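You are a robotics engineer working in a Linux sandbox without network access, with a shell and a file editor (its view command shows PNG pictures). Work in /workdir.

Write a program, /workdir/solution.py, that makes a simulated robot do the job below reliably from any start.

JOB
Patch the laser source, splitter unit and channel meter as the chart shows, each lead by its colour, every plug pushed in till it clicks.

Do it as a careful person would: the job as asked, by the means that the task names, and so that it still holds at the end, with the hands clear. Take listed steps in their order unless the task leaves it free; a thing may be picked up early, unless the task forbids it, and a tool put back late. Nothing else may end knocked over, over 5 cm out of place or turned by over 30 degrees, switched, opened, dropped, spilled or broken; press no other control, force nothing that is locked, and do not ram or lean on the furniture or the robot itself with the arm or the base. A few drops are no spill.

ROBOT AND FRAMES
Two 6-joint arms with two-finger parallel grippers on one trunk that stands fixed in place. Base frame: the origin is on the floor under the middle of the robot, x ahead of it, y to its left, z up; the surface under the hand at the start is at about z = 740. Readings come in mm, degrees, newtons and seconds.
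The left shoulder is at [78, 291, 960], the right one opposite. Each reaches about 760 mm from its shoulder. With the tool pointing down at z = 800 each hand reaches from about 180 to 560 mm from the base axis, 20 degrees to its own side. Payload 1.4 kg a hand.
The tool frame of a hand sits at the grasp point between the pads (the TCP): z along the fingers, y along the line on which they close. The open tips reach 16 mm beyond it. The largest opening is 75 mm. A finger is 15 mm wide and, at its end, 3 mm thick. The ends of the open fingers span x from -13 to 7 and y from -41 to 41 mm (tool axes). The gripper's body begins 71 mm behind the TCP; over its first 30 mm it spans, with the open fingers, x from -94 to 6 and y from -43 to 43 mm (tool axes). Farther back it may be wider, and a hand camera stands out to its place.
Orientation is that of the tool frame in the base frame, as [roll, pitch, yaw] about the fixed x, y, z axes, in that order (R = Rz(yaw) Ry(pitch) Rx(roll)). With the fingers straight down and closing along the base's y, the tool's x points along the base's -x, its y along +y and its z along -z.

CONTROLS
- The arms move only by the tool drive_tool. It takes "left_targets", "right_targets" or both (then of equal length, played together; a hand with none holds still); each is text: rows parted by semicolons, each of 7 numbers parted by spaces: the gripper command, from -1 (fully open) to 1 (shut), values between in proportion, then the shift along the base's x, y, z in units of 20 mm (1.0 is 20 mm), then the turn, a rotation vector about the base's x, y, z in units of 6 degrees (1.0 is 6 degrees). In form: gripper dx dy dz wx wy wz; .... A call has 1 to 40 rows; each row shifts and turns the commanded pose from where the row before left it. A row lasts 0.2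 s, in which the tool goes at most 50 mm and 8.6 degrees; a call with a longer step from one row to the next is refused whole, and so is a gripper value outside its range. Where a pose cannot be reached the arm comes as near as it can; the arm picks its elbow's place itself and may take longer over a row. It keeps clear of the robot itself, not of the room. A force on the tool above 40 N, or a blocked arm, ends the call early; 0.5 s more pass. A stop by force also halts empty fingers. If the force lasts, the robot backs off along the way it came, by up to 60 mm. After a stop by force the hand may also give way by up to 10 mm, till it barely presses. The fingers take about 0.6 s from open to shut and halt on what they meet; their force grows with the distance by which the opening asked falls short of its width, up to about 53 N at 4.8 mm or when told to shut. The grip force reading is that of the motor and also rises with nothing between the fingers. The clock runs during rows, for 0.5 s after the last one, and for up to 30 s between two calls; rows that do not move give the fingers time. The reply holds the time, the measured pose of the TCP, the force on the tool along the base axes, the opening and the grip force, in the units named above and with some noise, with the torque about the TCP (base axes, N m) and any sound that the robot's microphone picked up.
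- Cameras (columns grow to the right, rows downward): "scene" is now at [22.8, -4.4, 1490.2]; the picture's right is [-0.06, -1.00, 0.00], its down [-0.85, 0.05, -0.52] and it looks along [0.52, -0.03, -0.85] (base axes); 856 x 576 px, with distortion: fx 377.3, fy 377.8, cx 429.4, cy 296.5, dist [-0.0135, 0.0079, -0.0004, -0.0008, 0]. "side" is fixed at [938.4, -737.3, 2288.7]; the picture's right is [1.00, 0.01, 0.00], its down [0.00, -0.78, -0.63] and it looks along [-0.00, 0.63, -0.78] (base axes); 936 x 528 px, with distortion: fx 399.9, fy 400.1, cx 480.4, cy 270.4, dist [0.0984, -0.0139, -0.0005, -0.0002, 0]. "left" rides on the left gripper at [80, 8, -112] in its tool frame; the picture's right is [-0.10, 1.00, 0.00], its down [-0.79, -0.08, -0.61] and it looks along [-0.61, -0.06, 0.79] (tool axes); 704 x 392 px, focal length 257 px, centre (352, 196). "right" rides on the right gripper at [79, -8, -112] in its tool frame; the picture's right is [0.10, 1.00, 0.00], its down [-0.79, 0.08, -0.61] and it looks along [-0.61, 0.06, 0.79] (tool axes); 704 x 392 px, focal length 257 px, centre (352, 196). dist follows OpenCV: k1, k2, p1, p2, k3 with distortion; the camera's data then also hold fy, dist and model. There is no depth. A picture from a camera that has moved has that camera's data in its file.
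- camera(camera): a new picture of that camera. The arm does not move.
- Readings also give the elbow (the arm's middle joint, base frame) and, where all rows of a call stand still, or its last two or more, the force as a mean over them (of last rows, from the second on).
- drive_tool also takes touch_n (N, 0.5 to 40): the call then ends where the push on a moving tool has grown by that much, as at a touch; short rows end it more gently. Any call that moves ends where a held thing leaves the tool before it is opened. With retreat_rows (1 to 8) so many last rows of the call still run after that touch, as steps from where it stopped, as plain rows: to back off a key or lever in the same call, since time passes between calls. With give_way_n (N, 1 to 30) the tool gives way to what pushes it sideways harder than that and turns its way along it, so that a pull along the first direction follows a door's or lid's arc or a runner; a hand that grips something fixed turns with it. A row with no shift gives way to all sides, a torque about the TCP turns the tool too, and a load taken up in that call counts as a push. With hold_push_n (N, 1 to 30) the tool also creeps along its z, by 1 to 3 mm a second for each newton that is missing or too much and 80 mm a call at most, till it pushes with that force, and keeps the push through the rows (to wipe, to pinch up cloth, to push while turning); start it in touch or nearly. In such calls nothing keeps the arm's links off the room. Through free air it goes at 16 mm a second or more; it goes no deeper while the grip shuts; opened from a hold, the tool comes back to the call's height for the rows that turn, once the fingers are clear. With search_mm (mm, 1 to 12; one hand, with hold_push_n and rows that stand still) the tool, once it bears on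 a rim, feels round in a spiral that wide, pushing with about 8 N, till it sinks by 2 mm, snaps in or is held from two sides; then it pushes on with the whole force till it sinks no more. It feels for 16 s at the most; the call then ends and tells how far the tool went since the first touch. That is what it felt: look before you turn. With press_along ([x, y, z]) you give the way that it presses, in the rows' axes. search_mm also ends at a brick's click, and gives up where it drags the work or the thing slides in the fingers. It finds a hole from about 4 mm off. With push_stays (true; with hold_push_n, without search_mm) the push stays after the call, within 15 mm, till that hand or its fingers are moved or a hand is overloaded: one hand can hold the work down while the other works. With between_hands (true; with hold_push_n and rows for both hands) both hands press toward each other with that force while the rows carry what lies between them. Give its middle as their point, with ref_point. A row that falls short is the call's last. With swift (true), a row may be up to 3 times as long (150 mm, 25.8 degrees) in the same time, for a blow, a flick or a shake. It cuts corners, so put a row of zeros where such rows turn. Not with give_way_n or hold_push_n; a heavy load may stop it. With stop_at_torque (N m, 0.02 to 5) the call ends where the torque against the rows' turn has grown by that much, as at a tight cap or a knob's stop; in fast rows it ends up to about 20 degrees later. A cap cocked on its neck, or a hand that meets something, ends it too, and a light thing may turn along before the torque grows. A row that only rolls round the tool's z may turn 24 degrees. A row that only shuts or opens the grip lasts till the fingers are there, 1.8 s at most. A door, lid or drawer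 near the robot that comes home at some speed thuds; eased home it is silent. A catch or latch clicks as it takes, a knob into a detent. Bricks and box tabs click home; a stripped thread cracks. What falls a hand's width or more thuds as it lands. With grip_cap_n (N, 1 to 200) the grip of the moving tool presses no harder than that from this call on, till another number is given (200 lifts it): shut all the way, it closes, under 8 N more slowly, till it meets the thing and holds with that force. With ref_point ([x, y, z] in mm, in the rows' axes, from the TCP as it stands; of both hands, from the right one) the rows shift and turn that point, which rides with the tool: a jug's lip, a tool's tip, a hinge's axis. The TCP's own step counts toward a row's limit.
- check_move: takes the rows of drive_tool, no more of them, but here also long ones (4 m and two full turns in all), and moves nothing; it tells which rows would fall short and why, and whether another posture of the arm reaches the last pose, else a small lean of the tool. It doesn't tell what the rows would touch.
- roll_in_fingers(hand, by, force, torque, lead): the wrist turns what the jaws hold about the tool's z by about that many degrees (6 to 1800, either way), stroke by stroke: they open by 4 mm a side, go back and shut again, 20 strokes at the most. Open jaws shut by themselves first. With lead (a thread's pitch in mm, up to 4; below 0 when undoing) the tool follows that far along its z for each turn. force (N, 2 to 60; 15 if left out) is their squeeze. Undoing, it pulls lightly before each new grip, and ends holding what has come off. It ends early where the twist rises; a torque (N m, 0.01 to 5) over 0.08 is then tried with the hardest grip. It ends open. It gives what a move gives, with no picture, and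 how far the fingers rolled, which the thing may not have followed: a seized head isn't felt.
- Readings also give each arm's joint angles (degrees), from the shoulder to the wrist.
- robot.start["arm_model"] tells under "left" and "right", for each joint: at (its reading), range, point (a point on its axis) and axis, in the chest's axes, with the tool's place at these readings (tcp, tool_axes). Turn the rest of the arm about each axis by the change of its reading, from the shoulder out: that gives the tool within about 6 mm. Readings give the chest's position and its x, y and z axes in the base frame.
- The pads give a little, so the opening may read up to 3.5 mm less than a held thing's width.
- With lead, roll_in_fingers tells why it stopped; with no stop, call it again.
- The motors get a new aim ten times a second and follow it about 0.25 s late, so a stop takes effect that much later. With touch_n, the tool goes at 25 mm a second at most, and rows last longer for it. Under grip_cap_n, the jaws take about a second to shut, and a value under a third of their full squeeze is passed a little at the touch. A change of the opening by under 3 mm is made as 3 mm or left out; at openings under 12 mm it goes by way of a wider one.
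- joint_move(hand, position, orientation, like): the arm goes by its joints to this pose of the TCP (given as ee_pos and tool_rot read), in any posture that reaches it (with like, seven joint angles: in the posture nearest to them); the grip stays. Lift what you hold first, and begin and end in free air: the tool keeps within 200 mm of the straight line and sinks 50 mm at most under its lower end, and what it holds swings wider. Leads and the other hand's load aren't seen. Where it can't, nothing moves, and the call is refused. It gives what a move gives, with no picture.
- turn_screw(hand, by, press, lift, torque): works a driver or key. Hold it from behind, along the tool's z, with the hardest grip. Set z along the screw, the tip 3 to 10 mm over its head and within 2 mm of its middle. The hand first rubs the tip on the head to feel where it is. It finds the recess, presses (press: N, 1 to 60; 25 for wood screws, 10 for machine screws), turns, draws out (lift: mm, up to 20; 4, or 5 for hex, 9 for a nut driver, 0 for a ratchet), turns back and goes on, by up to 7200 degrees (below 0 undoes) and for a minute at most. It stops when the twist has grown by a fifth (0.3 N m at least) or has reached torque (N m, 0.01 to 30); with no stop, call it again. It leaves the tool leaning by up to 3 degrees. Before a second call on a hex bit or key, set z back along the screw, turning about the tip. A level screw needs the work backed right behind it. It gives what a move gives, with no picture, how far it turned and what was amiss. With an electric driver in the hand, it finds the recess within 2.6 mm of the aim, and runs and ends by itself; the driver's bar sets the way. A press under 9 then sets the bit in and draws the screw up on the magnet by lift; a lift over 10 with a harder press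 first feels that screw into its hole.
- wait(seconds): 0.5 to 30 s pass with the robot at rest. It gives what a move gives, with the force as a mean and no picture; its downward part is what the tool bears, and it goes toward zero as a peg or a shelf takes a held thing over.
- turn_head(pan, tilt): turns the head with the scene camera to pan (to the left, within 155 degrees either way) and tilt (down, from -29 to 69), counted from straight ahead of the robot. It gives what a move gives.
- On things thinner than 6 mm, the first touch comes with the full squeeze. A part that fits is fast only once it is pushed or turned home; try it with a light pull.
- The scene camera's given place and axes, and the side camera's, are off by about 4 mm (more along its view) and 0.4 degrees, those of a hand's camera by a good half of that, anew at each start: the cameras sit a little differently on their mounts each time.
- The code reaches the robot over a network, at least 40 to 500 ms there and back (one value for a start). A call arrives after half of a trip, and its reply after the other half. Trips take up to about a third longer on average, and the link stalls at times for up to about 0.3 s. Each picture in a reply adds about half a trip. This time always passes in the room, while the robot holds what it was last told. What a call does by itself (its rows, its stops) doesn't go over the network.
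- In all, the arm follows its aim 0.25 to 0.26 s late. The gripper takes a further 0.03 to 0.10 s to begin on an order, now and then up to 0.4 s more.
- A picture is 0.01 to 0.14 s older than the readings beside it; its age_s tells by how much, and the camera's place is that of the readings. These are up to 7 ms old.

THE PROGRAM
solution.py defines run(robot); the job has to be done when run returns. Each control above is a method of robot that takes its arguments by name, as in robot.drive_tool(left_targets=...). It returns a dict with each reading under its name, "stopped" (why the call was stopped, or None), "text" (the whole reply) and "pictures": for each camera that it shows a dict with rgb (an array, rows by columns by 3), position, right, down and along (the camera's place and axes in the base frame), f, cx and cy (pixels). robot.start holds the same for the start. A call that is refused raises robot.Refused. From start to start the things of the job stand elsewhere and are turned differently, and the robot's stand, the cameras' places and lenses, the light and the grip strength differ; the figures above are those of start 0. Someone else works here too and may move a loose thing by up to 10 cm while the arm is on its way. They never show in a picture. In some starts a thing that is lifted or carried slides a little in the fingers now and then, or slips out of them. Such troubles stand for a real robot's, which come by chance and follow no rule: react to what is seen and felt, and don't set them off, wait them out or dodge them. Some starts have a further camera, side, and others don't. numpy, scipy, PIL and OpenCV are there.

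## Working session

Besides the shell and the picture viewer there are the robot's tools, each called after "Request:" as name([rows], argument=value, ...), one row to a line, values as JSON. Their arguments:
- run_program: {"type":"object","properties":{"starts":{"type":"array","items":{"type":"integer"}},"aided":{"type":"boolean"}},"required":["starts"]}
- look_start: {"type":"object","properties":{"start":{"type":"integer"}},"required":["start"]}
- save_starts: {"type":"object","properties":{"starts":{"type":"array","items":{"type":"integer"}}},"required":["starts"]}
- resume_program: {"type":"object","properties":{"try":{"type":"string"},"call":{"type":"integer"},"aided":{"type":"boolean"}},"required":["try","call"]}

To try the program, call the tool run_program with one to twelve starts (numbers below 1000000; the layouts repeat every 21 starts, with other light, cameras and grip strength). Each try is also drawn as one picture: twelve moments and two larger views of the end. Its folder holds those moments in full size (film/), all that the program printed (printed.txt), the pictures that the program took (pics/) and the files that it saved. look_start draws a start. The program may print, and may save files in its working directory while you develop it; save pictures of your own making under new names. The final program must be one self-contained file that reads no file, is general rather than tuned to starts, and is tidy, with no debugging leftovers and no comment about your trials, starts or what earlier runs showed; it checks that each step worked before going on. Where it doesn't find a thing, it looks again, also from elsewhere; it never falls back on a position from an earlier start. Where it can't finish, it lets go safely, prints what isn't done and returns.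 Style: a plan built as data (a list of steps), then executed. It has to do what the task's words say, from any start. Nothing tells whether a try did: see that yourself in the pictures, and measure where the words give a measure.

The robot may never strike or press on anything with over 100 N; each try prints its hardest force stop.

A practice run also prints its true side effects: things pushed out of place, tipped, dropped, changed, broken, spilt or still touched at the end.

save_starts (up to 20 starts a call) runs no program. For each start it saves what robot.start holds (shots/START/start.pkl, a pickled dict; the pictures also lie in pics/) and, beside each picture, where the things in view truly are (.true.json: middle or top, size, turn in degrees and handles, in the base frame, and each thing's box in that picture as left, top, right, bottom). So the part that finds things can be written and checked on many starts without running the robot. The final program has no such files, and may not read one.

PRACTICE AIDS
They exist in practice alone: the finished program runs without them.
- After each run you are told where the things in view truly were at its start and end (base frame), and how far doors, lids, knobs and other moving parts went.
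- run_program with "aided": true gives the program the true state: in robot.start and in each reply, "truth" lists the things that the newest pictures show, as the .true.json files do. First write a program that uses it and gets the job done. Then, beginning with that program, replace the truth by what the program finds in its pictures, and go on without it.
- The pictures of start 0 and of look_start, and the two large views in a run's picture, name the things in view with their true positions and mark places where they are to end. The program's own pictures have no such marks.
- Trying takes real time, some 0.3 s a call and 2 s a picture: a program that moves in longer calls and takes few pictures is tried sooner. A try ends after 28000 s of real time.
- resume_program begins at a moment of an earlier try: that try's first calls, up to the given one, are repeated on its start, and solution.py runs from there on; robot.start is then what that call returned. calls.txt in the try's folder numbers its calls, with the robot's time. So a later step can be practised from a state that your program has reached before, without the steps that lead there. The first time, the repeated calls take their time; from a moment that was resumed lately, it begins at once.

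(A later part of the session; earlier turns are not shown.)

```bash
cd /workdir && cat src/g_job.py
```

```text
# ---------------------------------------------------------------- the job

# Places of the TCP for a look at the bench (y toward the arm's own side), and the hand's yaw that way.
SURVEYS = [[((-90, 220, 170), 0), ((-230, 220, 170), 0)],
           [((-60, 100, 120), 0), ((-160, 60, 120), 0), ((-60, 220, 120), 0), ((-160, 200, 120), 0),
            ((-200, 330, 150), 40), ((-110, 340, 130), 0), ((-100, 120, 120), -50), ((-100, 180, 120), 50)]]
PORT_GROUPS = (("OUT", "IN"), ("1", "2", "3", "4"), ("A", "B", "C", "D"))
STROKES = (12, 17, 22, 27, 32)
FIRM_STROKES = (24, 31, 38)
BRUSH_HEIGHTS = (11, 10, 12, 9)
ROUNDS = 4
Choice = namedtuple("Choice", "cost hand grip")


def same_stance(choice, other):
    return choice.hand is other.hand and abs(wrapped(choice.grip.skew - other.grip.skew)) < 60


def off_path(point, path):
    """How far a point lies from a line with corners, seen from above."""
    points = np.vstack([np.linspace(start, end, 40) for start, end in zip(path, path[1:])])
    return np.linalg.norm((points - point)[:, :2], axis=1).min()


def hindrance(plug, ends, free_plug):
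    """How much a lead with its ends in these ports, one or two, will be in the way of taking this plug."""
    middle, behind = place(plug, [PLUG_MIDDLE, -70 * EX])
    mouths = [port_point(port) for port in ends]
    crowding = sum(2 * np.clip(2 - off_path(middle, [mouth, mouth - 60 * EX]) / 30, 0, 1)
                   + 0.3 * np.clip(2.2 - off_path(behind, [mouth, mouth - 60 * EX]) / 25, 0, 1) for mouth in mouths)
    if len(ends) == 1:
        path = [mouths[0], mouths[0] - 110 * EX] + ([] if free_plug is None else [place(free_plug, BOOT_END)])
        return crowding + np.clip(1.1 - off_path(middle, path) / 50, 0, 0.8)
    width = abs(mouths[0][1] - mouths[1][1])
    beyond = np.abs(middle - np.mean(mouths, axis=0))[:2] - [55 + (LEAD_LENGTH - width) / 2, width / 2 + 40]
    return crowding + 0.7 * max(1 - np.linalg.norm(np.maximum(beyond, 0)) / 60, 0)


class Job:
    """The steps of the job, and what they have found out so far."""

    def __init__(self, robot):
        self.link, self.panel = Link(robot), Panel()
        self.bench = Bench(self.panel)
        self.hands = {name: Hand(self.link, name, self.panel) for name in HANDS}
        self.panel_guess = PANEL_GUESS
        self.chart = {}
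        self.home = set()
        self.shunned = {port: [] for port in PORTS}
        self.bad_places = {port: [] for port in PORTS}
        self.brushings = Counter()
        self.on_side = set()
        self.busy = self.hold = None
        self.upset = False

    def other(self, hand):
        return next(other for other in self.hands.values() if other is not hand)

    def use(self, hand):
        """Give this hand the bench to itself."""
        if self.busy is not hand:
            self.other(hand).park()
        self.busy = hand
        return hand

    def hands_for(self, port):
        """Both hands, the one nearer to this port first."""
        return sorted(self.hands.values(), key=lambda hand: abs(hand.calibration.shoulder_place()[1] - PORTS[port]))

    # Looking

    def calibrate(self, name):
        hand = self.use(self.hands[name])
        calibrate(hand, self.panel_guess)
        self.panel_guess = hand.chain.points[0] - hand.calibration.shoulder_place()
        LOG('cal', name, self.panel_guess, len(hand.calibration.views), list(self.panel.labels))

    def read_chart(self):
        hand = self.busy
        for camera in ((-40, -40, 260), (-20, -100, 230), (-80, 20, 280), (-60, -160, 260)):
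            tool = hand.pose_to_see(np.array(camera, float), (340, -50, 150), 105)
            if hand.white is not None and hand.solve(tool) is not None:
                hand.go(tool)
                self.chart = read_chart(hand.look())
                if self.chart:
                    return
        raise Trouble("the chart cannot be read")

    def look_from(self, hand, tool, gape=OPEN):
        self.use(hand).rise(min(TRAVEL_Z, tool[2, 3]))
        hand.gape = gape
        hand.go(tool)

    def survey(self, colours):
        """Look over the bench, from more and more places, till the loose plugs of these colours are known."""
        for places in SURVEYS:
            for hand in sorted(self.hands.values(), key=lambda hand: hand is not self.busy):
                for (x, y, z), yaw in places:
                    if all(len(self.bench.loose(colour)) == self.bench.count_loose(colour) for colour in colours):
                        return
                    tool = pose((x, hand.side * y - 50, z), tool_axes(hand.side * yaw, 0))
                    if hand.solve(tool) is not None:
                        self.look_from(hand, tool)
                        self.bench.update(hand.look())

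    def port_views(self, ports):
        """Well-placed pictures of these ports from above, from one place after another."""
        middle = np.mean([port_point(port) for port in ports], axis=0)
        for hand in self.hands_for(ports[len(ports) // 2]):
            for offset in ((-95, 0, 125), (-125, 25, 115), (-125, -25, 115), (-160, 0, 110)):
                tool = hand.pose_to_see(middle + offset, middle - 20 * EX, 130)
                tool[2, 3] = max(tool[2, 3], HOVER_Z)
                if hand.solve(tool) is not None:
                    self.look_from(hand, tool)
                    view = hand.look()
                    self.bench.update(view)
                    if view.placed:
                        yield view

    def inspect(self, ports):
        """See what sits in these ports, and give how deep."""
        depths, unclear = {}, list(ports)
        for view in self.port_views(ports):
            for port in list(unclear):
                depth = depth_in_port(view, self.chart[port], port)
                if depth is not None:
                    self.panel.filled[port], depths[port] = self.chart[port], depth
                elif mouth_shows(view, port):
                    self.panel.filled.pop(port, None)
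                else:
                    continue
                if depth is None or depth < SEATED_X - 2:
                    self.home.discard(port)
                unclear.remove(port)
            if not unclear:
                break
        return depths

    def watch(self, port):
        """Look at the bench before this port; a plug that has come to lie there calls for a new plan."""
        for tilt in (0, 10, 20):
            tool = pose((-55 + tilt / 2, PORTS[port], 115), tool_axes(0, tilt))
            if self.busy.solve(tool) is not None:
                self.look_from(self.busy, tool, self.busy.gape)
                break
        known = {colour: self.bench.loose(colour) for colour in HUES}
        for colour, plugs in self.bench.update(self.busy.look()).items():
            LOG('  watch', colour, [(p[:2, 3].round(), [round(apart(p, o)) for o in known[colour]]) for p in plugs]) if plugs else None
            if known[colour] and any(all(apart(plug, old) > 60 for old in known[colour]) for plug in plugs):
                self.upset = True

    # Planning

    def choose(self, colour, plug, grips, port=None, shunned=(), stance=None, margin=4):
        """The least awkward way to take this plug; with a port, a way in which it can then go into that."""
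        costs = {grip: grip_cost(self.bench, colour, plug, grip, margin) + sum(likeness(grip, bad) for bad in shunned)
                 for grip in grips}
        choices = [Choice(cost + 0.3 * (hand is not self.busy), hand, grip)
                   for grip, cost in costs.items() for hand in self.hands.values() if cost < np.inf]
        choices = [choice._replace(cost=choice.cost + 2 * (stance is not None and not same_stance(choice, stance)))
                   for choice in choices]
        suits = {}
        for cost, hand, grip in sorted(choices, key=lambda choice: choice.cost):
            plugger, tilt = (self.other(hand), TAKING_TILT) if grip in GIVING_GRIPS else (hand, grip.tilt)
            if (plugger, tilt) not in suits:
                suits[plugger, tilt] = port is None or reaches_port(plugger, port, plain_hold(tilt))
            if (suits[plugger, tilt] and reaches_down(hand, grip_pose(plug, grip))
                    and hover_pose(hand, plug, grip) is not None):
                return Choice(cost, hand, grip)
        return Choice(np.inf, None, None)

    def decide(self, port, plug, stance=None):
        """A grip to plug in or hand over if there is a fair one, else one to move the plug to a better place."""
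        colour, shunned = self.chart[port], self.shunned[port]
        direct = self.choose(colour, plug, GIVING_GRIPS if port in self.on_side else PLUGGING_GRIPS, port, shunned, stance)
        direct = direct._replace(cost=direct.cost - 3 * (port in self.on_side))
        if direct.cost < 4.5:
            return direct
        for margin in (4, 1.5):
            indirect = self.choose(colour, plug, PLUGGING_GRIPS + MOVING_GRIPS, None, shunned, stance, margin)
            if indirect.hand is not None:
                return direct if direct.cost < indirect.cost + 2 else indirect
        return None

    def lookout(self, port, plug):
        """A way to stand over a plug that no hand can take, for a closer look."""
        for skew, hand in product((0, 180), self.hands_for(port)):
            if hover_pose(hand, plug, Grip(20, skew, 0, BODY)) is not None:
                return Choice(np.inf, hand, Grip(20, skew, 0, BODY))
        raise Hopeless(f"no hand reaches the {self.chart[port]} plug")

    def pair_up(self, colour):
        """Each empty port of this colour with the loose plug that suits it better."""
        ports = [port for port in PORTS if self.chart[port] == colour and port not in self.panel.filled]

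        def effort(pairs):
            return sum(min(self.choose(colour, plug, PLUGGING_GRIPS, port).cost, 6) + abs(plug[1, 3] - PORTS[port]) / 60
                       for port, plug in pairs)

        plugs = self.bench.loose(colour)
        return min((list(zip(order, plugs)) for order in (ports, ports[::-1])), key=effort)

    def partner(self, port):
        return next(other for other in PORTS if other != port and self.chart[other] == self.chart[port])

    def pairs(self):
        return {port: plug for colour in HUES for port, plug in self.pair_up(colour)}

    def plan_set_up(self):
        steps = [("calibrate", name) for name, hand in self.hands.items() if hand.white is None]
        return steps if self.chart else steps[:1] + [("read_chart",)] + steps[1:]

    def plan_survey(self):
        return [("survey", HUES)]

    def plan_clearing(self):
        """The steps that bring plugs away from the units' fronts, the nearest to them first."""
        bound = [(port, plug) for port, plug in self.pairs().items() if wall_bound(self.bench, plug, 6)]
        return [("clear", *pair) for pair in sorted(bound, key=lambda pair: -pair[1][0, 3])]

    def plan_patching(self):
        """The steps that are still to do, in the order that lays the fewest leads over plugs still to be taken."""
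        pairs = self.pairs()

        @lru_cache(maxsize=None)
        def lying(port, partner_done):
            partner = self.partner(port)
            return trailing(pairs[port], partner) if partner_done and partner in pairs else pairs[port]

        @lru_cache(maxsize=None)
        def trapped(port, partner_done):
            return wall_bound(self.bench, lying(port, partner_done), 6)

        @lru_cache(maxsize=None)
        def hindered(port, partner_done, ends):
            free = self.partner(ends[0])
            return hindrance(lying(port, partner_done), ends, lying(free, True) if free in pairs else None)

        def risk(port, left):
            partner_done = self.partner(port) not in left
            leads = [tuple(end for end in PORTS if self.chart[end] == colour and end not in left)
                     for colour in HUES if colour != self.chart[port]]
            cover = sum(hindered(port, partner_done, ends) for ends in leads if ends)
            x, y = pairs[port][:2, 3]
            remote = np.hypot(x, 2 * max(abs(y + 50) - 230, 0)) / 150
            return cover + cover ** 2 + 8 * trapped(port, partner_done) + 0.03 * remote * len(left)

        @lru_cache(maxsize=None)
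        def best(left):
            rests = {port: best(left - {port}) for port in left}
            return min(((risk(port, left) + cost, [port] + rest) for port, (cost, rest) in rests.items()), default=(0, []))

        order = best(frozenset(pairs))[1]
        steps = [("press", port) for port in self.panel.filled if port not in self.home]
        for count, port in enumerate(order):
            near = lying(port, self.partner(port) not in order[count:])
            steps += [("patch", port, near), ("press", port), ("watch", port)]
        return steps + [("inspect", ports) for ports in PORT_GROUPS]

    def free_spot(self, port, near):
        """A bare place near here for the held plug, best one from which it can be taken straight to its port."""
        hold, colour = self.hold, self.hold.colour
        grid = np.array([(x, y, LYING_Z, 0, 0, heading(near) + yaw) for x, y, yaw in product(
            range(-204, -43, 10), range(-460, 350, 14), (0, -20, 20, -45, 45, -75, 75))])
        plugs = poses(grid) @ pose(-PLUG_MIDDLE)
        along = (plugs @ np.array([(x, 0, 0, 1) for x in (-3, -22, -40, -60, -90)]).T)[:, :3].swapaxes(1, 2)
        clutter = (np.maximum([10, 20, 10, 5, 0] - self.bench.clearance_at(colour, along), 0).sum(1)
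                   + self.bench.overhang_at(along) @ [0.2, 0.5, 0.3, 0.3, 0.3])
        again = sum(np.maximum(1 - np.linalg.norm(along[:, 1] - place(old, PLUG_MIDDLE), axis=1) / radius, 0)
                    for old, radius in self.bad_places[port])
        shift = along[:, 3, :2] - place(near, BOOT_END)[:2]
        anchors = [port_point(name) + BOOT_END for name, other in self.panel.filled.items() if other == colour]
        ends = anchors + [place(plug, BOOT_END) for plug in self.bench.loose(colour)] + [place(near, BOOT_END)]
        lead = along[:, 3] - ends[0]
        stretch = np.maximum(np.linalg.norm(lead, axis=1) - LEAD_LENGTH + 30 * len(anchors), 0)
        # A loop in its lead can hold a plug on edge, so one that is moved again and again is laid out straight.
        moves = len(self.bad_places[port])
        loop_weight, need_weight = (5, 2) if moves % 4 == 3 else (np.clip(moves - 1, 0, 2), 30)
        loop = np.maximum(280 - np.sum(lead * plugs[:, :3, 0], axis=1), 0)
        costs = (clutter / 3 + 3 * again + np.linalg.norm(shift, axis=1) / 80 + np.maximum(-shift @ near[:2, 0], 0) / 60
                 + np.abs(wrapped(grid[:, 5] - heading(near))) / 45 + stretch / (1 if anchors else 20)
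                 + np.maximum(grid[:, 0] + 75, 0) / 40 + loop_weight * loop / 120)
        pluggers = [hand for hand in self.hands.values() if reaches_port(hand, port, plain_hold(30))]
        needs = [(pluggers, Grip(30, 0, 0, BODY))]
        if port in self.on_side:
< truncated lines 288-329 >
...nd, found, choice.grip), 45)
                    return found, choice.grip
        raise Trouble(f"the {colour} plug is not where it was seen")

    def uncover(self, port, plug, grip):
        """Brush leads that lie along the plug off it, toward the units first; tell whether the hand had room."""
        count, skew = self.brushings[port], 0 if abs(grip.skew) < 90 else 180
        if count >= len(BRUSH_HEIGHTS) or not self.bench.covered(self.chart[port], plug):
            return False
        for side in sorted((1, -1), key=lambda side: -side * plug[0, 1]):
            tools = brush_poses(plug, skew, side, BRUSH_HEIGHTS[count])
            if all(has_room(self.bench, tool, BRUSH_GAPE, 5) and self.busy.solve(tool) is not None for tool in tools):
                self.brushings[port] += 1
                brush(self.busy, tools)
                return True
        return False

    def pick_up(self, port, plug, grip):
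        """Take the plug, and tell whether it sits squarely in the fingers."""
        hand, colour = self.busy, self.chart[port]
        self.shunned[port].append(grip)
        leads, distance = run_in(self.bench, colour, plug, grip)
        if distance and not reaches_down(hand, grip_pose(plug @ pose(distance * EX), grip)):
            distance = 0
        LOG('  run in', distance) if distance else None
        plug, tool, height = straddle(hand, colour, plug, grip, distance)
        square = grip in PLUGGING_GRIPS + GIVING_GRIPS and height < 3.5
        # Fingertips that shut on the bench would pinch a lead beside the plug and take it along.
        if leads > 3.5 and grip.along != BOOT and not grip.lean and len(self.bad_places[port]) < 4:
            tool, square = lift_tips(hand, tool, np.clip(4.5 - height, 1.5, 4)), False
        if square and abs(grip.skew) > 15:
            plug, tool = square_up(hand, colour, plug, tool, grip)
        # A wide grip has either a lead between the pads as well, or the plug by two edges.
        beside = place(plug, corners(np.arange(-14, 15) + grip.along, np.arange(-13, 14), (0,)))
        crowded = self.bench.foreign_at(colour, beside).any()
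        widest = SQUARE_WIDTH + abs(grip.lean) / 8 if crowded else 14.5
        width = shut_on(hand, colour, *((2.5, 8) if grip.along == BOOT else (7.5, widest)))
        self.shunned[port] = [grip] if crowded else []
        if grip.along != BOOT and not grip.lean and width < SQUARE_WIDTH:
            known, on_side = port in self.on_side, width < FLAT_WIDTHS[0]
            self.on_side = self.on_side - {port} | ({port} if on_side else set())
            if on_side != known and grip in PLUGGING_GRIPS + GIVING_GRIPS:
                raise Trouble(f"the {colour} plug lies on its {'narrow' if on_side else 'broad'} side")
        lean = grip.lean * np.sign(np.cos(np.radians(grip.skew)))
        self.hold = Hold(hand, colour, held_pose(plug, tool, grip), lean, crowded)
        self.bench.forget(colour, plug)
        self.bad_places[port].append((plug, 80 if crowded else 35))
        ahead = place(plug, corners(np.arange(grip.along + 8, 1), np.arange(-8, 9), (0,)))
        if np.sum(self.bench.foreign_at(colour, ahead)) > 15 and not grip.lean and not distance:
            LOG('  draw back')
            self.hold.draw([*(plug[:2, 0] * grip.along), 6])
        return square and width < FLAT_WIDTHS[1] and (width < FLAT_WIDTHS[0]) == (grip in GIVING_GRIPS)

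    def pull_out(self, port, trapped):
        """Draw a plug that no hand can take away from the units, by its lead; give its new place."""
        colour, boot = self.chart[port], place(trapped, BOOT_END)
        ways = []
        for spot, grip in product(self.bench.lead_spots(colour, trapped), LEAD_GRIPS):
            start = place(spot, BOOT * EX)
            span = np.linalg.norm(start - boot)
            tried = sum(apart(spot, old) < 15 for old, _ in self.bad_places[port])
            cost = grip_cost(self.bench, colour, spot, grip, 4) + span / 25 + 9 * tried
            for angle, pull in product(range(-60, 61, 15), (80, 55)):
                shift = (boot - start) * [1, 1, 0] - turn("z", angle) @ EX * (span + pull)
                if cost < np.inf and start[0] + shift[0] > -235:
                    ways.append((cost + abs(angle) / 30 + np.linalg.norm(shift) / 40 - pull / 10, spot, grip, shift, span))
        for (_, spot, grip, shift, span), hand in product(sorted(ways, key=lambda way: way[0]), self.hands_for(port)):
            tool = grip_pose(spot, grip)
            if reaches_down(hand, pose(shift) @ tool) and reaches_down(hand, tool):
                LOG('  pull', _, hand.name, grip, place(spot, BOOT * EX), heading(spot), shift, span)
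                self.bad_places[port].append((spot, 15))
                self.look_from(hand, raised(tool, 85), grip_gape(grip))
                pull_lead(hand, colour, tool, shift)
                self.bench.forget(colour, trapped)
                self.bench.sighted[colour].insert(0, dragged(trapped, place(spot, BOOT * EX) + shift, span))
                return self.bench.sighted[colour][0]
        raise Hopeless(f"no hand can take the {colour} plug where it lies")

    def tow(self, port, trapped):
        """The same by the plug at the lead's other end, if that is still loose."""
        colour, partner = self.chart[port], self.partner(port)
        others = [plug for plug in self.bench.loose(colour) if apart(plug, trapped) > 30]
        other, grip = self.hover(partner, others[0]) if others else (None, None)
        if grip is None:
            return self.pull_out(port, trapped)
        self.pick_up(partner, other, grip)
        self.bad_places[partner].clear()
        hand, boot = self.busy, place(trapped, BOOT_END) * [1, 1, 0]
        start = place(other, BOOT_END)
        side = np.sign(start[1] - boot[1])
        first = np.degrees(np.arctan2(boot[0] - start[0], abs(start[1] - boot[1])))
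        for last, swing in product((38, 32, 26, 44, 20), (0.4, 0.7, 1)):
            arc = [(angle, TOW_SPAN - 15) for angle in np.linspace(first, last, 4)]
            arc.append((last, TOW_SPAN + max(boot[0] + 48, 25) / np.sin(np.radians(last))))
            ends = [boot + turn("z", side * (90 + angle)) @ [span, 0, height]
                    for (angle, span), height in zip(arc, (70, 120, TOW_Z, TOW_Z, TOW_Z))]
            yaws = heading(other) - (heading(other) + grip.skew) * swing * np.array([0.4, 0.7, 1, 1, 1])
            tools = [pose(end, turn("z", yaw)) @ np.linalg.inv(self.hold.pose @ pose(BOOT_END))
                     for end, yaw in zip(ends, yaws)]
            if all(hand.solve(tool) is not None for tool in tools):
                self.hold.lift(60)
                self.hold.carry(*tools, speed=18.0)
                towed = dragged(trapped, ends[-1], TOW_SPAN)
                LOG('  tow', last, ends[-1], trapped[:3, 3], '->', towed[:3, 3], heading(towed))
                self.bench.sighted[colour] = [towed]
                hand.go(tools[-2], tools[1], speed=25.0)
                self.put_down(partner, pose(place(towed, BOOT_END) - place(trapped, BOOT_END)) @ other)
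                return towed
        raise Trouble(f"the {hand.name} hand has no room to tow the {colour} lead")

    def put_down(self, port, near=None):
        """Lay the held plug at a better place, and give that."""
        hand = self.busy
        here = hand.tool() @ self.hold.pose
        spot = self.free_spot(port, here if near is None else near)
        tool, close = self.hold.resting(spot), apart(spot, here) < 90
        LOG('  move to', spot[:3, 3], heading(spot), self.hold.lean)
        self.hold.lift(35 if close else CARRY_Z)
        self.hold.carry(pose((max(hand.tool()[2, 3] - tool[2, 3], 25) if close else 55) * EZ) @ tool)
        self.shunned[port].clear()
        return self.leave(tool, spot)

    def put_back(self, port):
        """Lay the held plug down where it was taken off the bench, and give that place."""
        hand, tool = self.busy, self.hold.taken_at
        if tool[2, 3] > 25:
            return self.put_down(port)
        hand.go(raised(tool, np.clip(hand.tool()[2, 3] - tool[2, 3], 25, 55)), speed=15.0)
        plug = tool @ self.hold.pose
        return self.leave(tool, pose((*plug[:2, 3], LYING_Z), turn("z", heading(plug))))

    def leave(self, tool, spot):
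        lay_down(self.busy, tool)
        LOG('  laid', TRUTH(self.hold.colour, spot))
        self.bench.sighted[self.hold.colour].insert(0, spot)
        self.hold = None
        return spot

    def hand_over(self, port):
        """Pass the held plug to the other hand, whose pads meet it on its other two faces."""
        taker = self.other(self.busy)
        self.hold.lift(CARRY_Z)
        held = offer(self.hold, taker, (PORTS[port] + PORTS[self.partner(port)]) / 2)
        try:
            self.hold, self.busy = take_over(self.hold, taker, held), taker
        finally:
            self.other(self.busy).back_off()
            self.other(self.busy).park()
        shut_on(taker, self.hold.colour, *FLAT_WIDTHS)

    def plug_in(self, port):
        hand, hold = self.busy, self.hold
        hold.lift(50)
        hold.check()
        hold.lift(CARRY_Z, speed=25.0)
        way = [at_port(port, hold.pose, *spot) for spot in ((-70, 50), (-14, 45))]
        hold.carry(*[tool for tool in way if hand.solve(tool) is not None], speed=25.0)
        hand.go(at_port(port, hold.pose, -14), speed=15.0)
        self.bench.sighted[hold.colour] = [trailing(plug, port) for plug in self.bench.sighted[hold.colour]]
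        enter(hold, port)
        self.push_home(port, STROKES)

    def push_home(self, port, forces):
        if press_home(self.hold, port, forces):
            self.home.add(port)
        self.panel.filled[port] = self.hold.colour
        LOG('  pressed', port, port in self.home, self.hold.nose(port), TRUTH(self.hold.colour, pose(port_point(port))))
        self.let_go()

    def let_go(self):
        self.hold = None
        self.busy.release()
        self.busy.rise(HOVER_Z, speed=12.0)

    def recover(self, port, trouble):
        """Free the hand after a step that did not work, laying down what it holds; give that place."""
        print(f"port {port}: {trouble}")
        LOG('TROUBLE', port, trouble)
        hand = self.busy
        for way in (self.put_back, self.put_down) if isinstance(trouble, Snagged) else (self.put_down, self.put_back):
            if self.hold and hand.read("opening") > 2:
                try:
                    if self.hold.nose(port)[0] > -20 and abs(self.hold.nose(port)[2]) < 20:
                        hand.nudge([-25, 0, 0, 0, 0, 0], speed=8.0)
                        hand.rise(CARRY_Z)
                    return way(port)
                except Trouble as further:
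                    print(f"port {port}: {further}")
                    LOG('TROUBLE2', port, further)
        self.let_go()
        return None

    def clear(self, port, near):
        """Move the plug that lay near here away from the units."""
        self.patch(port, near, only_clear=True)

    def patch(self, port, near, only_clear=False):
        """Put a plug of the chart's colour, the one that lay near here, into this port."""
        for _ in range(10):
            if port in self.panel.filled:
                return
            grip = None
            try:
                near, grip = self.hover(port, near)
                if only_clear and not wall_bound(self.bench, near, 6):
                    return
                if grip is None:
                    near = self.tow(port, near)
                    continue
                if self.uncover(port, near, grip):
                    continue
                ready = self.pick_up(port, near, grip) and not only_clear
                if ready and grip in GIVING_GRIPS:
                    self.hand_over(port)
                if ready and reaches_port(self.busy, port, self.hold.pose):
                    self.plug_in(port)
                else:
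                    near = self.put_down(port)
            except Hopeless:
                raise
            except Trouble as trouble:
                spot = self.recover(port, trouble)
                near = near if spot is None or grip is None else spot

    def press(self, port):
        """Take a plug that is in its port but not home by a flatter grip, which can push harder."""
        if port in self.home or port not in self.panel.filled:
            return
        ways = [(hand, tilt) for tilt in (50, 42, 35) for hand in self.hands_for(port)
                if reaches_port(hand, port, port_hold(tilt))]
        depth = self.inspect([port]).get(port, 5)
        for hand, tilt in ways[:2]:
            if port in self.home or port not in self.panel.filled:
                return
            self.use(hand).rise(HOVER_Z)
            self.hold = take_in_port(hand, self.chart[port], port, depth, tilt)
            self.push_home(port, FIRM_STROKES)
            if port not in self.home:
                depth = self.inspect([port]).get(port, 5)
                if depth > SEATED_X - 1.2:
                    self.home.add(port)

    def park(self):
        self.busy.rise(TRAVEL_Z)
        self.busy.gape = OPEN
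        self.busy.park()

    def execute(self, plan):
        """Take the steps one by one, till one of them upsets the plan."""
        self.upset = False
        for name, *arguments in plan:
            if self.upset:
                return
            try:
                getattr(self, name)(*arguments)
            except (Trouble, ArithmeticError, LookupError, TypeError, ValueError, cv2.error) as trouble:
                print(f"{name}: {trouble}")
                LOG('TRACE', __import__('traceback').format_exc()) if not isinstance(trouble, Trouble) else None
                LOG('TROUBLE3', name, trouble)
                with suppress(Trouble):
                    self.let_go()

    def work(self):
        rounds = 0
        while rounds < ROUNDS and len(self.home) < len(PORTS):
            self.execute(self.plan_set_up())
            if not self.plan_set_up():
                for make_plan in (self.plan_survey, self.plan_clearing, self.plan_survey, self.plan_patching):
                    plan = make_plan()
                    LOG('plan', ' '.join(f'{step[1]}({step[2][0, 3]:.0f},{step[2][1, 3]:.0f})' for step in plan if len(step) > 2))
                    self.execute(plan)
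            rounds += 0.2 if self.upset else 1
        self.execute([("park",)])

    def report(self):
        empty = [port for port in PORTS if port not in self.panel.filled]
        loose = [port for port in self.panel.filled if port not in self.home]
        for ports, state in ((empty, "no plug is in"), (loose, "the plug is not home in")):
            if ports:
                print(f"Not done: {state} {', '.join(ports)}.")
        if not empty and not loose:
            print("All ten plugs are home.")


def run(robot):
    job = Job(robot)
    job.work()
    job.report()
```

```bash
cd /workdir && sed -n 285,332p src/g_job.py
```

```text
        pluggers = [hand for hand in self.hands.values() if reaches_port(hand, port, plain_hold(30))]
        needs = [(pluggers, Grip(30, 0, 0, BODY))]
        if port in self.on_side:
            needs.append(([self.other(hand) for hand in pluggers], GIVING_GRIPS[0]))

        def can_take(plug, hands, grip):
            tools = [grip_pose(plug, grip._replace(skew=skew)) for skew in (-9, 9)]
            return (all(has_room(self.bench, tool, 20, 8) for tool in tools)
                    and any(all(reaches_down(hand, tool) for tool in tools) for hand in hands))

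        least, spot = np.inf, None
        while costs.min() < least:
            best = np.argmin(costs)
            plug, tool = plugs[best], hold.resting(plugs[best])
            if has_room(self.bench, tool, 20, 8) and reaches_down(hold.hand, tool):
                cost = costs[best] + need_weight * sum(not can_take(plug, *need) for need in needs)
                if cost < least:
                    least, spot = cost, plug
            costs[(np.abs(grid - grid[best]) < [11, 30, 1, 1, 1, 1]).all(1)] = np.inf
        if spot is None:
            raise Trouble(f"there is no free place for the {colour} plug")
        return spot

    # Working

    def hover(self, port, near):
        """Bring a hand over the nearest loose plug of this port's colour; give its pose and the grip for it, if any."""
        colour = self.chart[port]
        for looks_left in range(5, -1, -1):
            self.survey([colour])
            if not self.bench.loose(colour):
                raise Hopeless(f"no loose {colour} plug shows")
            plug = min(self.bench.loose(colour), key=lambda plug: apart(plug, near))
            stance = self.decide(port, plug) or self.lookout(port, plug)
            self.look_from(stance.hand, hover_pose(stance.hand, plug, stance.grip), 45)
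            found = find_near(self.bench, stance.hand, colour, plug)
            if found is not None:
                near, choice = found, self.decide(port, found, stance)
                LOG(' fetch', colour, port, near[:3, 3], round(heading(near)), *((choice.hand.name, choice.grip, round(choice.cost, 1)) if choice else ()), TRUTH(colour, near))
                if choice is None:
                    return found, None
                if same_stance(choice, stance) and apart(found, plug) < 40:
                    return found, choice.grip
                if looks_left < 4:
                    self.look_from(choice.hand, hover_pose(choice.hand, found, choice.grip), 45)
                    return found, choice.grip
        raise Trouble(f"the {colour} plug is not where it was seen")
```

```bash
cd /workdir && cat src/f_work.py
```

```text
# ---------------------------------------------------------------- taking, laying down and plugging in

RIM_X = -1.6
SEATED_X = 8.75
HELD_SPREADS = (0.2, 0.5, 3, 1, 8, 1)
HELD_SEEMING = pose(0.55 * EZ, turn("y", -2))  # the ribs on a held plug's rear make it show this far off
OFFERED_SPREADS = (2, 2, 1.5, 1, 1.5, 4)
IN_PORT_SPREADS = (6, 0.7, 0.7, 1, 1.5, 1.5)
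LOOSE_GAPE = 22.0
BRUSH_GAPE = 1.0
TAKING_TILT = 30
FLAT_WIDTHS = (9.6, 10.8)  # as the opening reads across a plug's wide way
SQUARE_WIDTH = 11.8


def find_near(bench, hand, colour, plug):
    """Look down, and give the pose of the plug that was seen here, or None if it has been moved away."""
    view = hand.look()
    others = [other for other in bench.loose(colour) if apart(other, plug) > 30]
    found = [seen for seen in bench.update(view)[colour] if all(apart(seen, other) > 25 for other in others)]
    found.sort(key=lambda seen: apart(seen, plug))
    if found and apart(found[0], plug) < 30:
        return found[0]
    fitted, share = fit_lying(view, colour, plug, LYING_SPREADS, (10, 6, 3, 2))
    LOG('  find_near', [round(apart(f, plug)) for f in found], share, apart(fitted, plug))
    bench.forget(colour, plug)
    shows = share > (0.15 if bench.covered(colour, fitted) else 0.45)
    if shows or found:
        plug = fitted if shows else found[0]
        bench.forget(colour, plug)
        bench.sighted[colour].insert(0, plug)
        return plug
    return None


def brush(hand, tools):
    """Feel the bench under the second of these poses, and follow the others at their true heights above it."""
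    hand.gape = BRUSH_GAPE
    hand.go(tools[0])
    hand.go(tools[1], speed=15.0)
    hand.look()
    hand.settle(tools[1], 1.5)
    hand.touch_down(fingertip_height(tools[1], BRUSH_GAPE))
    bench = pose(np.clip(fingertip_height(hand.tool(), BRUSH_GAPE), -2, 1.5) * EZ)
    LOG('  brush', fingertip_height(hand.tool(), BRUSH_GAPE))
    hand.nudge([0, 0, 15, 0, 0, 0], speed=6.0)
    hand.settle(bench @ tools[2], 0.8)
    for tool in tools[3:-1]:
        hand.nudge(gap(hand.tool(), bench @ tool), speed=5.0)
        LOG('   brushing', gap(bench @ tool, hand.tool())[:3])
    hand.go(tools[-1], speed=15.0)


def straddle(hand, colour, plug, grip, distance):
    """Set the open fingers on the bench on both sides of the plug, sliding in from this distance ahead.

    Give the plug's pose, the tool's, and how high the fingers stand: one of them may be on a lead.
    """
    hand.gape = grip_gape(grip)
    hand.go(raised(grip_pose(plug, grip), 55))
    hand.go(raised(grip_pose(plug, grip), 42 if distance else 28), speed=20.0)
    plug, share = fit_lying(hand.look(), colour, plug, (2.5, 5, 1, 3, 3, 8), (14, 8, 3, 2))
    LOG('  low', share, plug[:3, 3])
    if share < 0.4:
        raise Trouble(f"the {colour} plug is not under the fingers")
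    for _ in range(3):
        if distance:
            ahead = grip_pose(plug @ pose(distance * EX), grip)
            hand.go(raised(ahead, 35), raised(ahead, 6), speed=15.0)
            hand.settle(raised(ahead, 4), 1.2)
            hand.nudge(gap(hand.tool(), raised(grip_pose(plug, grip), 4)), speed=6.0)
        for height in (4,) if distance else (13, 5) if grip.lean else (13,):
            hand.settle(raised(grip_pose(plug, grip), height), 1.2)
        hand.touch_down(height)
        view = hand.look()
        plug, share = fit_lying(view, colour, plug, (1.3, 4, 0.8, 2, 2, 6), (8, 4, 2, 2))
        miss = grip_frame(plug, grip)[:3, :3].T @ gap(grip_pose(plug, grip), view.tool)[:3]
        LOG('  touch', 'share', share, 'miss', miss, plug[:3, 3], view.placed, TRUTH(colour, plug))
        if share < 0.4 or miss[2] > (3 if grip.along == BOOT else 6):
            break
        if -3.5 < miss[0] < 2.5 and abs(miss[1]) < 4.5:
            return plug, view.tool, miss[2]
        hand.nudge([*(25 * up_the_pads(view.tool)), 0, 0, 0], speed=10.0)
    raise Trouble(f"the fingers do not come down beside the {colour} plug")


def lift_tips(hand, tool, height):
    """Raise the fingertips, which rest on the bench at this pose, by this little; give the new pose."""
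    hand.nudge([0, 0, height + 4, 0, 0, 0])
    hand.settle(pose(height * EZ) @ tool, 0.8)
    LOG('  lifted', height, gap(tool, hand.tool()))
    return hand.tool()


def square_up(hand, colour, plug, tool, grip):
    """Let the pads turn a plug that lies askew between them, open again, and give its pose and the tool's."""
    hand.set_gape(SHUT)
    hand.set_gape(grip_gape(grip))
    view = hand.look()
    turned = view.tool @ held_pose(plug, tool, grip)
    plug, share = fit_plug(view, colour, turned, (3, 3, 0.3, 2, 2, 10), (12, 8, 4, 2, 2))
    LOG('  squared', share, gap(turned, plug), TRUTH(colour, plug))
    if share < 0.4:
        raise Trouble(f"the {colour} plug has left the fingers")
    return plug, view.tool


def shut_on(hand, colour, least, most):
    hand.set_gape(SHUT)
    width = hand.read("opening")
    LOG('  opening', width)
    if not least < width < most:
        raise Trouble(f"the grip on the {colour} plug is {width:.1f} mm wide")
    return width


class Hold:
    """A plug in the fingers: its pose in the tool frame, and what laying it down or carrying it must heed."""

    def __init__(self, hand, colour, held, lean=0.0, crowded=False):
        self.hand, self.colour, self.pose, self.lean, self.crowded = hand, colour, held, lean, crowded
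        self.clicks_before = hand.link.clicks
        self.taken_at = hand.tool()

    def follow(self, route, speed):
        """Go along this route, in short stages if another lead may be caught; stop if one comes taut."""
        hand, rows = self.hand, 1 if self.crowded else 5
        for first in range(0, len(route), rows):
            slack = hand.aim
            hand.drive(route[first:first + rows], speed)
            if np.linalg.norm(hand.lag()[:2]) > 15 or hand.lag()[2] < -14:
                hand.drive([slack], speed)
                raise Snagged(f"a taut lead holds the {self.colour} plug back")

    def carry(self, *tools, speed=20.0):
        self.follow(self.hand.route(tools, speed), speed)

    def draw(self, shift):
        hand = self.hand
        self.follow(hand.straight(hand.aim, hand.aim + hand.joint_step([*shift, 0, 0, 0]), 8.0), 8.0)

    def lift(self, height, speed=12.0):
        if self.crowded:
            self.follow(self.hand.route_up(height, 12.0), 12.0)
        else:
            self.hand.rise(height, speed)

    def clicked(self):
        return self.hand.link.clicks > self.clicks_before

    def resting(self, plug):
        """The tool's pose that lays the plug down here."""
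        tool = plug @ pose(rotation=turn("x", self.lean)) @ np.linalg.inv(self.pose)
        return pose(max(-fingertip_height(tool, 6), 0) * EZ) @ tool

    def check(self):
        """Look at the plug, and follow it if it has slid a little."""
        view = self.hand.look()
        plug, share = fit_plug(view, self.colour, view.tool @ self.pose, HELD_SPREADS, (10, 6, 3, 2))
        _, aside, rise, _, pitch, _ = gap(HELD_SEEMING, np.linalg.inv(view.tool @ self.pose) @ plug)
        LOG('  hold', round(share, 2), np.array([aside, rise, pitch]), self.hand.read("opening"), TRUTH(self.colour, view.tool @ self.pose))
        if self.hand.read("opening") < 2 or share < 0.3 or abs(rise) > 6 or abs(pitch) > 16:
            raise Trouble(f"the {self.colour} plug has slipped in the fingers")
        self.pose = self.pose @ pose((0, 0.6 * aside, rise), turn("y", pitch if abs(pitch) > 7 else 0))

    def slide(self, distance):
        """Move the pose along the camera's line of sight, which a picture tells only roughly; give the shift."""
        sight = (self.pose[:3, 3] - self.hand.calibration.seat()[:3, 3]) @ self.pose[:3, :3]
        shift = sight / sight[0] * distance
        self.pose = self.pose @ pose(shift)
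        return shift

    def nose(self, port):
        """Where the nose stands from the port's mouth, by the readings."""
        return (self.hand.tool() @ self.pose)[:3, 3] - port_point(port)

    def nose_seen(self, port):
        """The same by a picture, which holds under load too."""
        view = self.hand.look(loaded=True)
        if not view.placed:
            raise Trouble(f"the marks round port {port} do not show")
        return (view.tool @ self.pose)[:3, 3] - port_point(port)


def lay_down(hand, tool):
    """Bring the hand down to this pose, and let go of its plug on the bench."""
    hand.go(pose(12 * EZ) @ tool, speed=15.0)
    hand.settle(pose(12 * EZ) @ tool, 3.0)
    hand.touch_down(12)
    hand.nudge([0, 0, 3, 0, 0, 0])
    hand.release()
    hand.rise(70, speed=15.0)


def pull_lead(hand, colour, tool, shift):
    """Pinch the lead that lies under this pose, and lay it down again so much farther on."""
    hand.go(raised(tool, 28), speed=20.0)
    hand.look()
    hand.settle(raised(tool, 13), 1.2)
    hand.touch_down(13)
    shut_on(hand, colour, 0.1, 1.2)
    Hold(hand, colour, np.eye(4), crowded=True).carry(raised(tool, 10), raised(pose(shift) @ tool, 25))
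    lay_down(hand, pose(shift) @ tool)


def offer(hold, taker, y):
    """Hold the plug out near this y for the other hand; give the pose that it is to have in that one."""
    giver = hold.hand
    held = port_hold(TAKING_TILT, (np.linalg.inv(hold.pose) @ [*PAD, 1])[0] - 20.5)
    for aside, x, lean in product((0, -40, 40, -80, 80, -130, 130, -180, 180), (-70, -100, -130), (45, 35, 55)):
        giving, taking = (pose((x, y + aside, 105), turn("x", giver.side * angle)) for angle in (-lean, 90 - lean))
        ways = [(hand, plug @ pose(height * EZ) @ np.linalg.inv(seat)) for height in (-10, 80)
                for hand, plug, seat in ((giver, giving, hold.pose), (taker, taking, held))]
        if all(hand.solve(tool) is not None for hand, tool in ways):
            hold.carry(giving @ np.linalg.inv(hold.pose))
            LOG('  offer', x, y + aside, lean)
            return held
    raise Trouble("the hands find no place to meet")


def offered_aside(view, colour, plug):
    """How far to the side the rear of an offered plug stands, as its lead turns it in the giver's fingers."""
    guesses = [plug @ pose(FRONT * EX, turn("z", yaw)) @ pose(-FRONT * EX) for yaw in range(-24, 25, 8)]
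    seen, share = max((fit_plug(view, colour, guess, OFFERED_SPREADS, (8, 5, 3, 2)) for guess in guesses),
                      key=lambda fit: fit[1])
    LOG('  offered', share, gap(np.eye(4), np.linalg.inv(plug) @ seen), place(np.linalg.inv(plug) @ seen, 1.2 * BODY * EX)[1])
    if share < 0.4:
        raise Trouble(f"the offered {colour} plug does not show")
    return place(np.linalg.inv(plug) @ seen, 1.2 * BODY * EX)[1]


def take_over(hold, taker, held):
    """Grip the offered plug behind the giver's fingers and square to them."""
    giver = hold.hand
    quarter = hold.pose @ pose(rotation=turn("x", giver.side * 90))
    plug = giver.look().tool @ quarter

    def tool_at(back, aside, height):
        return plug @ pose((-back, aside, height)) @ np.linalg.inv(held)

    taker.gape = LOOSE_GAPE + 4
    taker.go(tool_at(8, 0, 80))
    taker.go(tool_at(8, 0, 27), speed=15.0)
    aside = offered_aside(taker.look(), hold.colour, plug)
    for back, height in ((6, 14), (5, 0), (0, 0)):
        taker.settle(tool_at(back, aside, height), 1.2)
        LOG('  taking', plug[:3, :3].T @ gap(tool_at(back, aside, height), taker.tool())[:3], TRUTH(hold.colour, plug))
    shut_on(taker, hold.colour, FLAT_WIDTHS[0], 14)
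    plug = np.linalg.inv(taker.look(loaded=True).tool) @ giver.look(loaded=True).tool @ quarter
    LOG('  taken', gap(held, plug))
    return Hold(taker, hold.colour, pose(plug[:3, 3] * [1, 0, 1], held[:3, :3]))


def likeliest_spot(misses):
    """Where the nose most likely goes in, from the middle of the mouth, after it has met the rim at these spots."""
    spots = corners((0,), np.arange(-2, 2.1, 0.25), np.arange(-3, 3.1, 0.25))

    def catches(spot):
        return np.exp(-np.square(spots - spot)[:, 1:].sum(1) ** 2)

    odds = (1 + np.square(spots / (1, 0.6, 1)).sum(1)) ** -2
    for miss in misses:
        odds *= 1 - 0.9 * catches(miss)
    return max(spots, key=lambda spot: odds @ catches(spot))


def approach(hold, port, spot):
    """Creep up to this spot of the port till the nose is just within the mouth, or on its rim."""
    hand = hold.hand

    def step_to(x):
        hand.nudge(gap(hand.tool(), pose(spot) @ at_port(port, hold.pose, x)) * [1, 0.5, 0.5, 0.5, 0.5, 0.5])

    step_to(-8.5)
    for x in (-6, -4.5, -4, -4):
        step_to(x)
        hand.look()
        if x > -5 and np.abs(hold.nose(port) - spot)[1:].max() < 0.8:
            break
    LOG('   near', spot[1:], hold.nose(port))
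    for x in (-2.7, -1.3, 0):
        step_to(x)


def enter(hold, port):
    """Bring the nose into the port's mouth: there it yields to a growing push, which on the rim it does not."""
    hand, misses, drift = hold.hand, np.empty((0, 3)), -0.3 * EZ
    for _ in range(8):
        hand.settle(at_port(port, hold.pose, -12), 1.5)
        hold.check()
        spot = likeliest_spot(misses)
        approach(hold, port, spot - drift)
        base, noses = hand.aim, []
        for force in (3.0, 8.5):
            with suppress(Trouble):  # on the rim the arm may count as blocked
                hand.drive([hand.bent(base, force * EX, port_point(port))], speed=6.0)
            noses.append(hold.nose_seen(port))
        first, second = noses
        LOG('  enter', spot[1:], first, second, TRUTH(hold.colour, pose(port_point(port))))
        hand.drive([base], speed=10.0)
        in_line = np.abs(second - first)[1:].max() < 1.5 and np.abs(second[1:]).max() < 5
        if in_line and second[0] > max(first[0] + 0.9, -0.5):
            return
        hand.go(at_port(port, hold.pose, -14), speed=5.0)
        drift = np.clip(drift + 0.4 * (first - spot) * [0, 1, 1], -1.5, 1.5)
        misses = np.vstack([misses, first])
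        if abs(second[0] - RIM_X) > 1 and (in_line or second[0] < RIM_X):
            misses += hold.slide(np.clip(RIM_X - second[0], -6, 6))
    raise Trouble(f"the {hold.colour} plug does not find the mouth of port {port}")


def press_home(hold, port, forces):
    """Push in ever firmer strokes till the latch clicks, then once more; tell whether it clicked."""
    hand = hold.hand
    base = hand.solve(at_port(port, hold.pose, SEATED_X + 1))
    if base is None:
        return False

    def stroke(force):
        with suppress(Trouble):  # at the top of a firm stroke the arm may count as blocked
            hand.drive([hand.bent(base, force * EX, port_point(port)), base], speed=18.0)
        LOG('  stroke', force, hold.nose(port), int(hold.clicked()), TRUTH(hold.colour, pose(port_point(port))))

    for force in forces:
        stroke(force)
        if hold.clicked():
            stroke(force + 4)
            return True
        nose = hold.nose(port)
        if np.abs(nose[1:]).max() > (3 if nose[0] < 2 else 5):
            raise Trouble(f"the {hold.colour} plug has slid off the rim of port {port}")
        if hand.read("opening") < 2 or nose[0] > SEATED_X + 6:
            break
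    return False


def depth_in_port(view, colour, port):
    """How deep a plug of this colour sits in the port, or None if none shows there."""
    fits = [fit_plug(view, colour, pose(port_point(port) + x * EX), IN_PORT_SPREADS, (4, 3, 2), front=-14)
            for x in (SEATED_X, 3)]
    plug, share = max(fits, key=lambda fit: fit[1])
    LOG('  depth', port, round(share, 2), plug[:3, 3] - port_point(port), view.placed, TRUTH(colour, pose(port_point(port))))
    return plug[0, 3] if share > 0.55 else None


def mouth_shows(view, port):
    point = port_point(port)
    blur = 0.2 + 0.8 * np.linalg.norm(point - view.camera[:3, 3]) / view.focal
    return match_patch(view, point, mouth_template(PATCH_STEP, blur), 3, 0.8) is not None


def take_in_port(hand, colour, port, depth, tilt):
    """Grip a plug that sits in a port."""
    held = port_hold(tilt)
    hand.gape = LOOSE_GAPE
    hand.go(at_port(port, held, depth - 10, 50))
    hand.go(at_port(port, held, depth - 3, 18), speed=15.0)
    for x, height in ((depth - 2, 0), (depth, 0)):
        hand.look()
        hand.settle(at_port(port, held, x, height), 1.2)
    plug = np.linalg.inv(hand.look().tool) @ pose(port_point(port) + depth * EX)
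    LOG('  regrip', gap(held, plug))
    shut_on(hand, colour, 8.5, SQUARE_WIDTH)
    held[[0, 2], 3] = plug[[0, 2], 3]
    return Hold(hand, colour, held)
```

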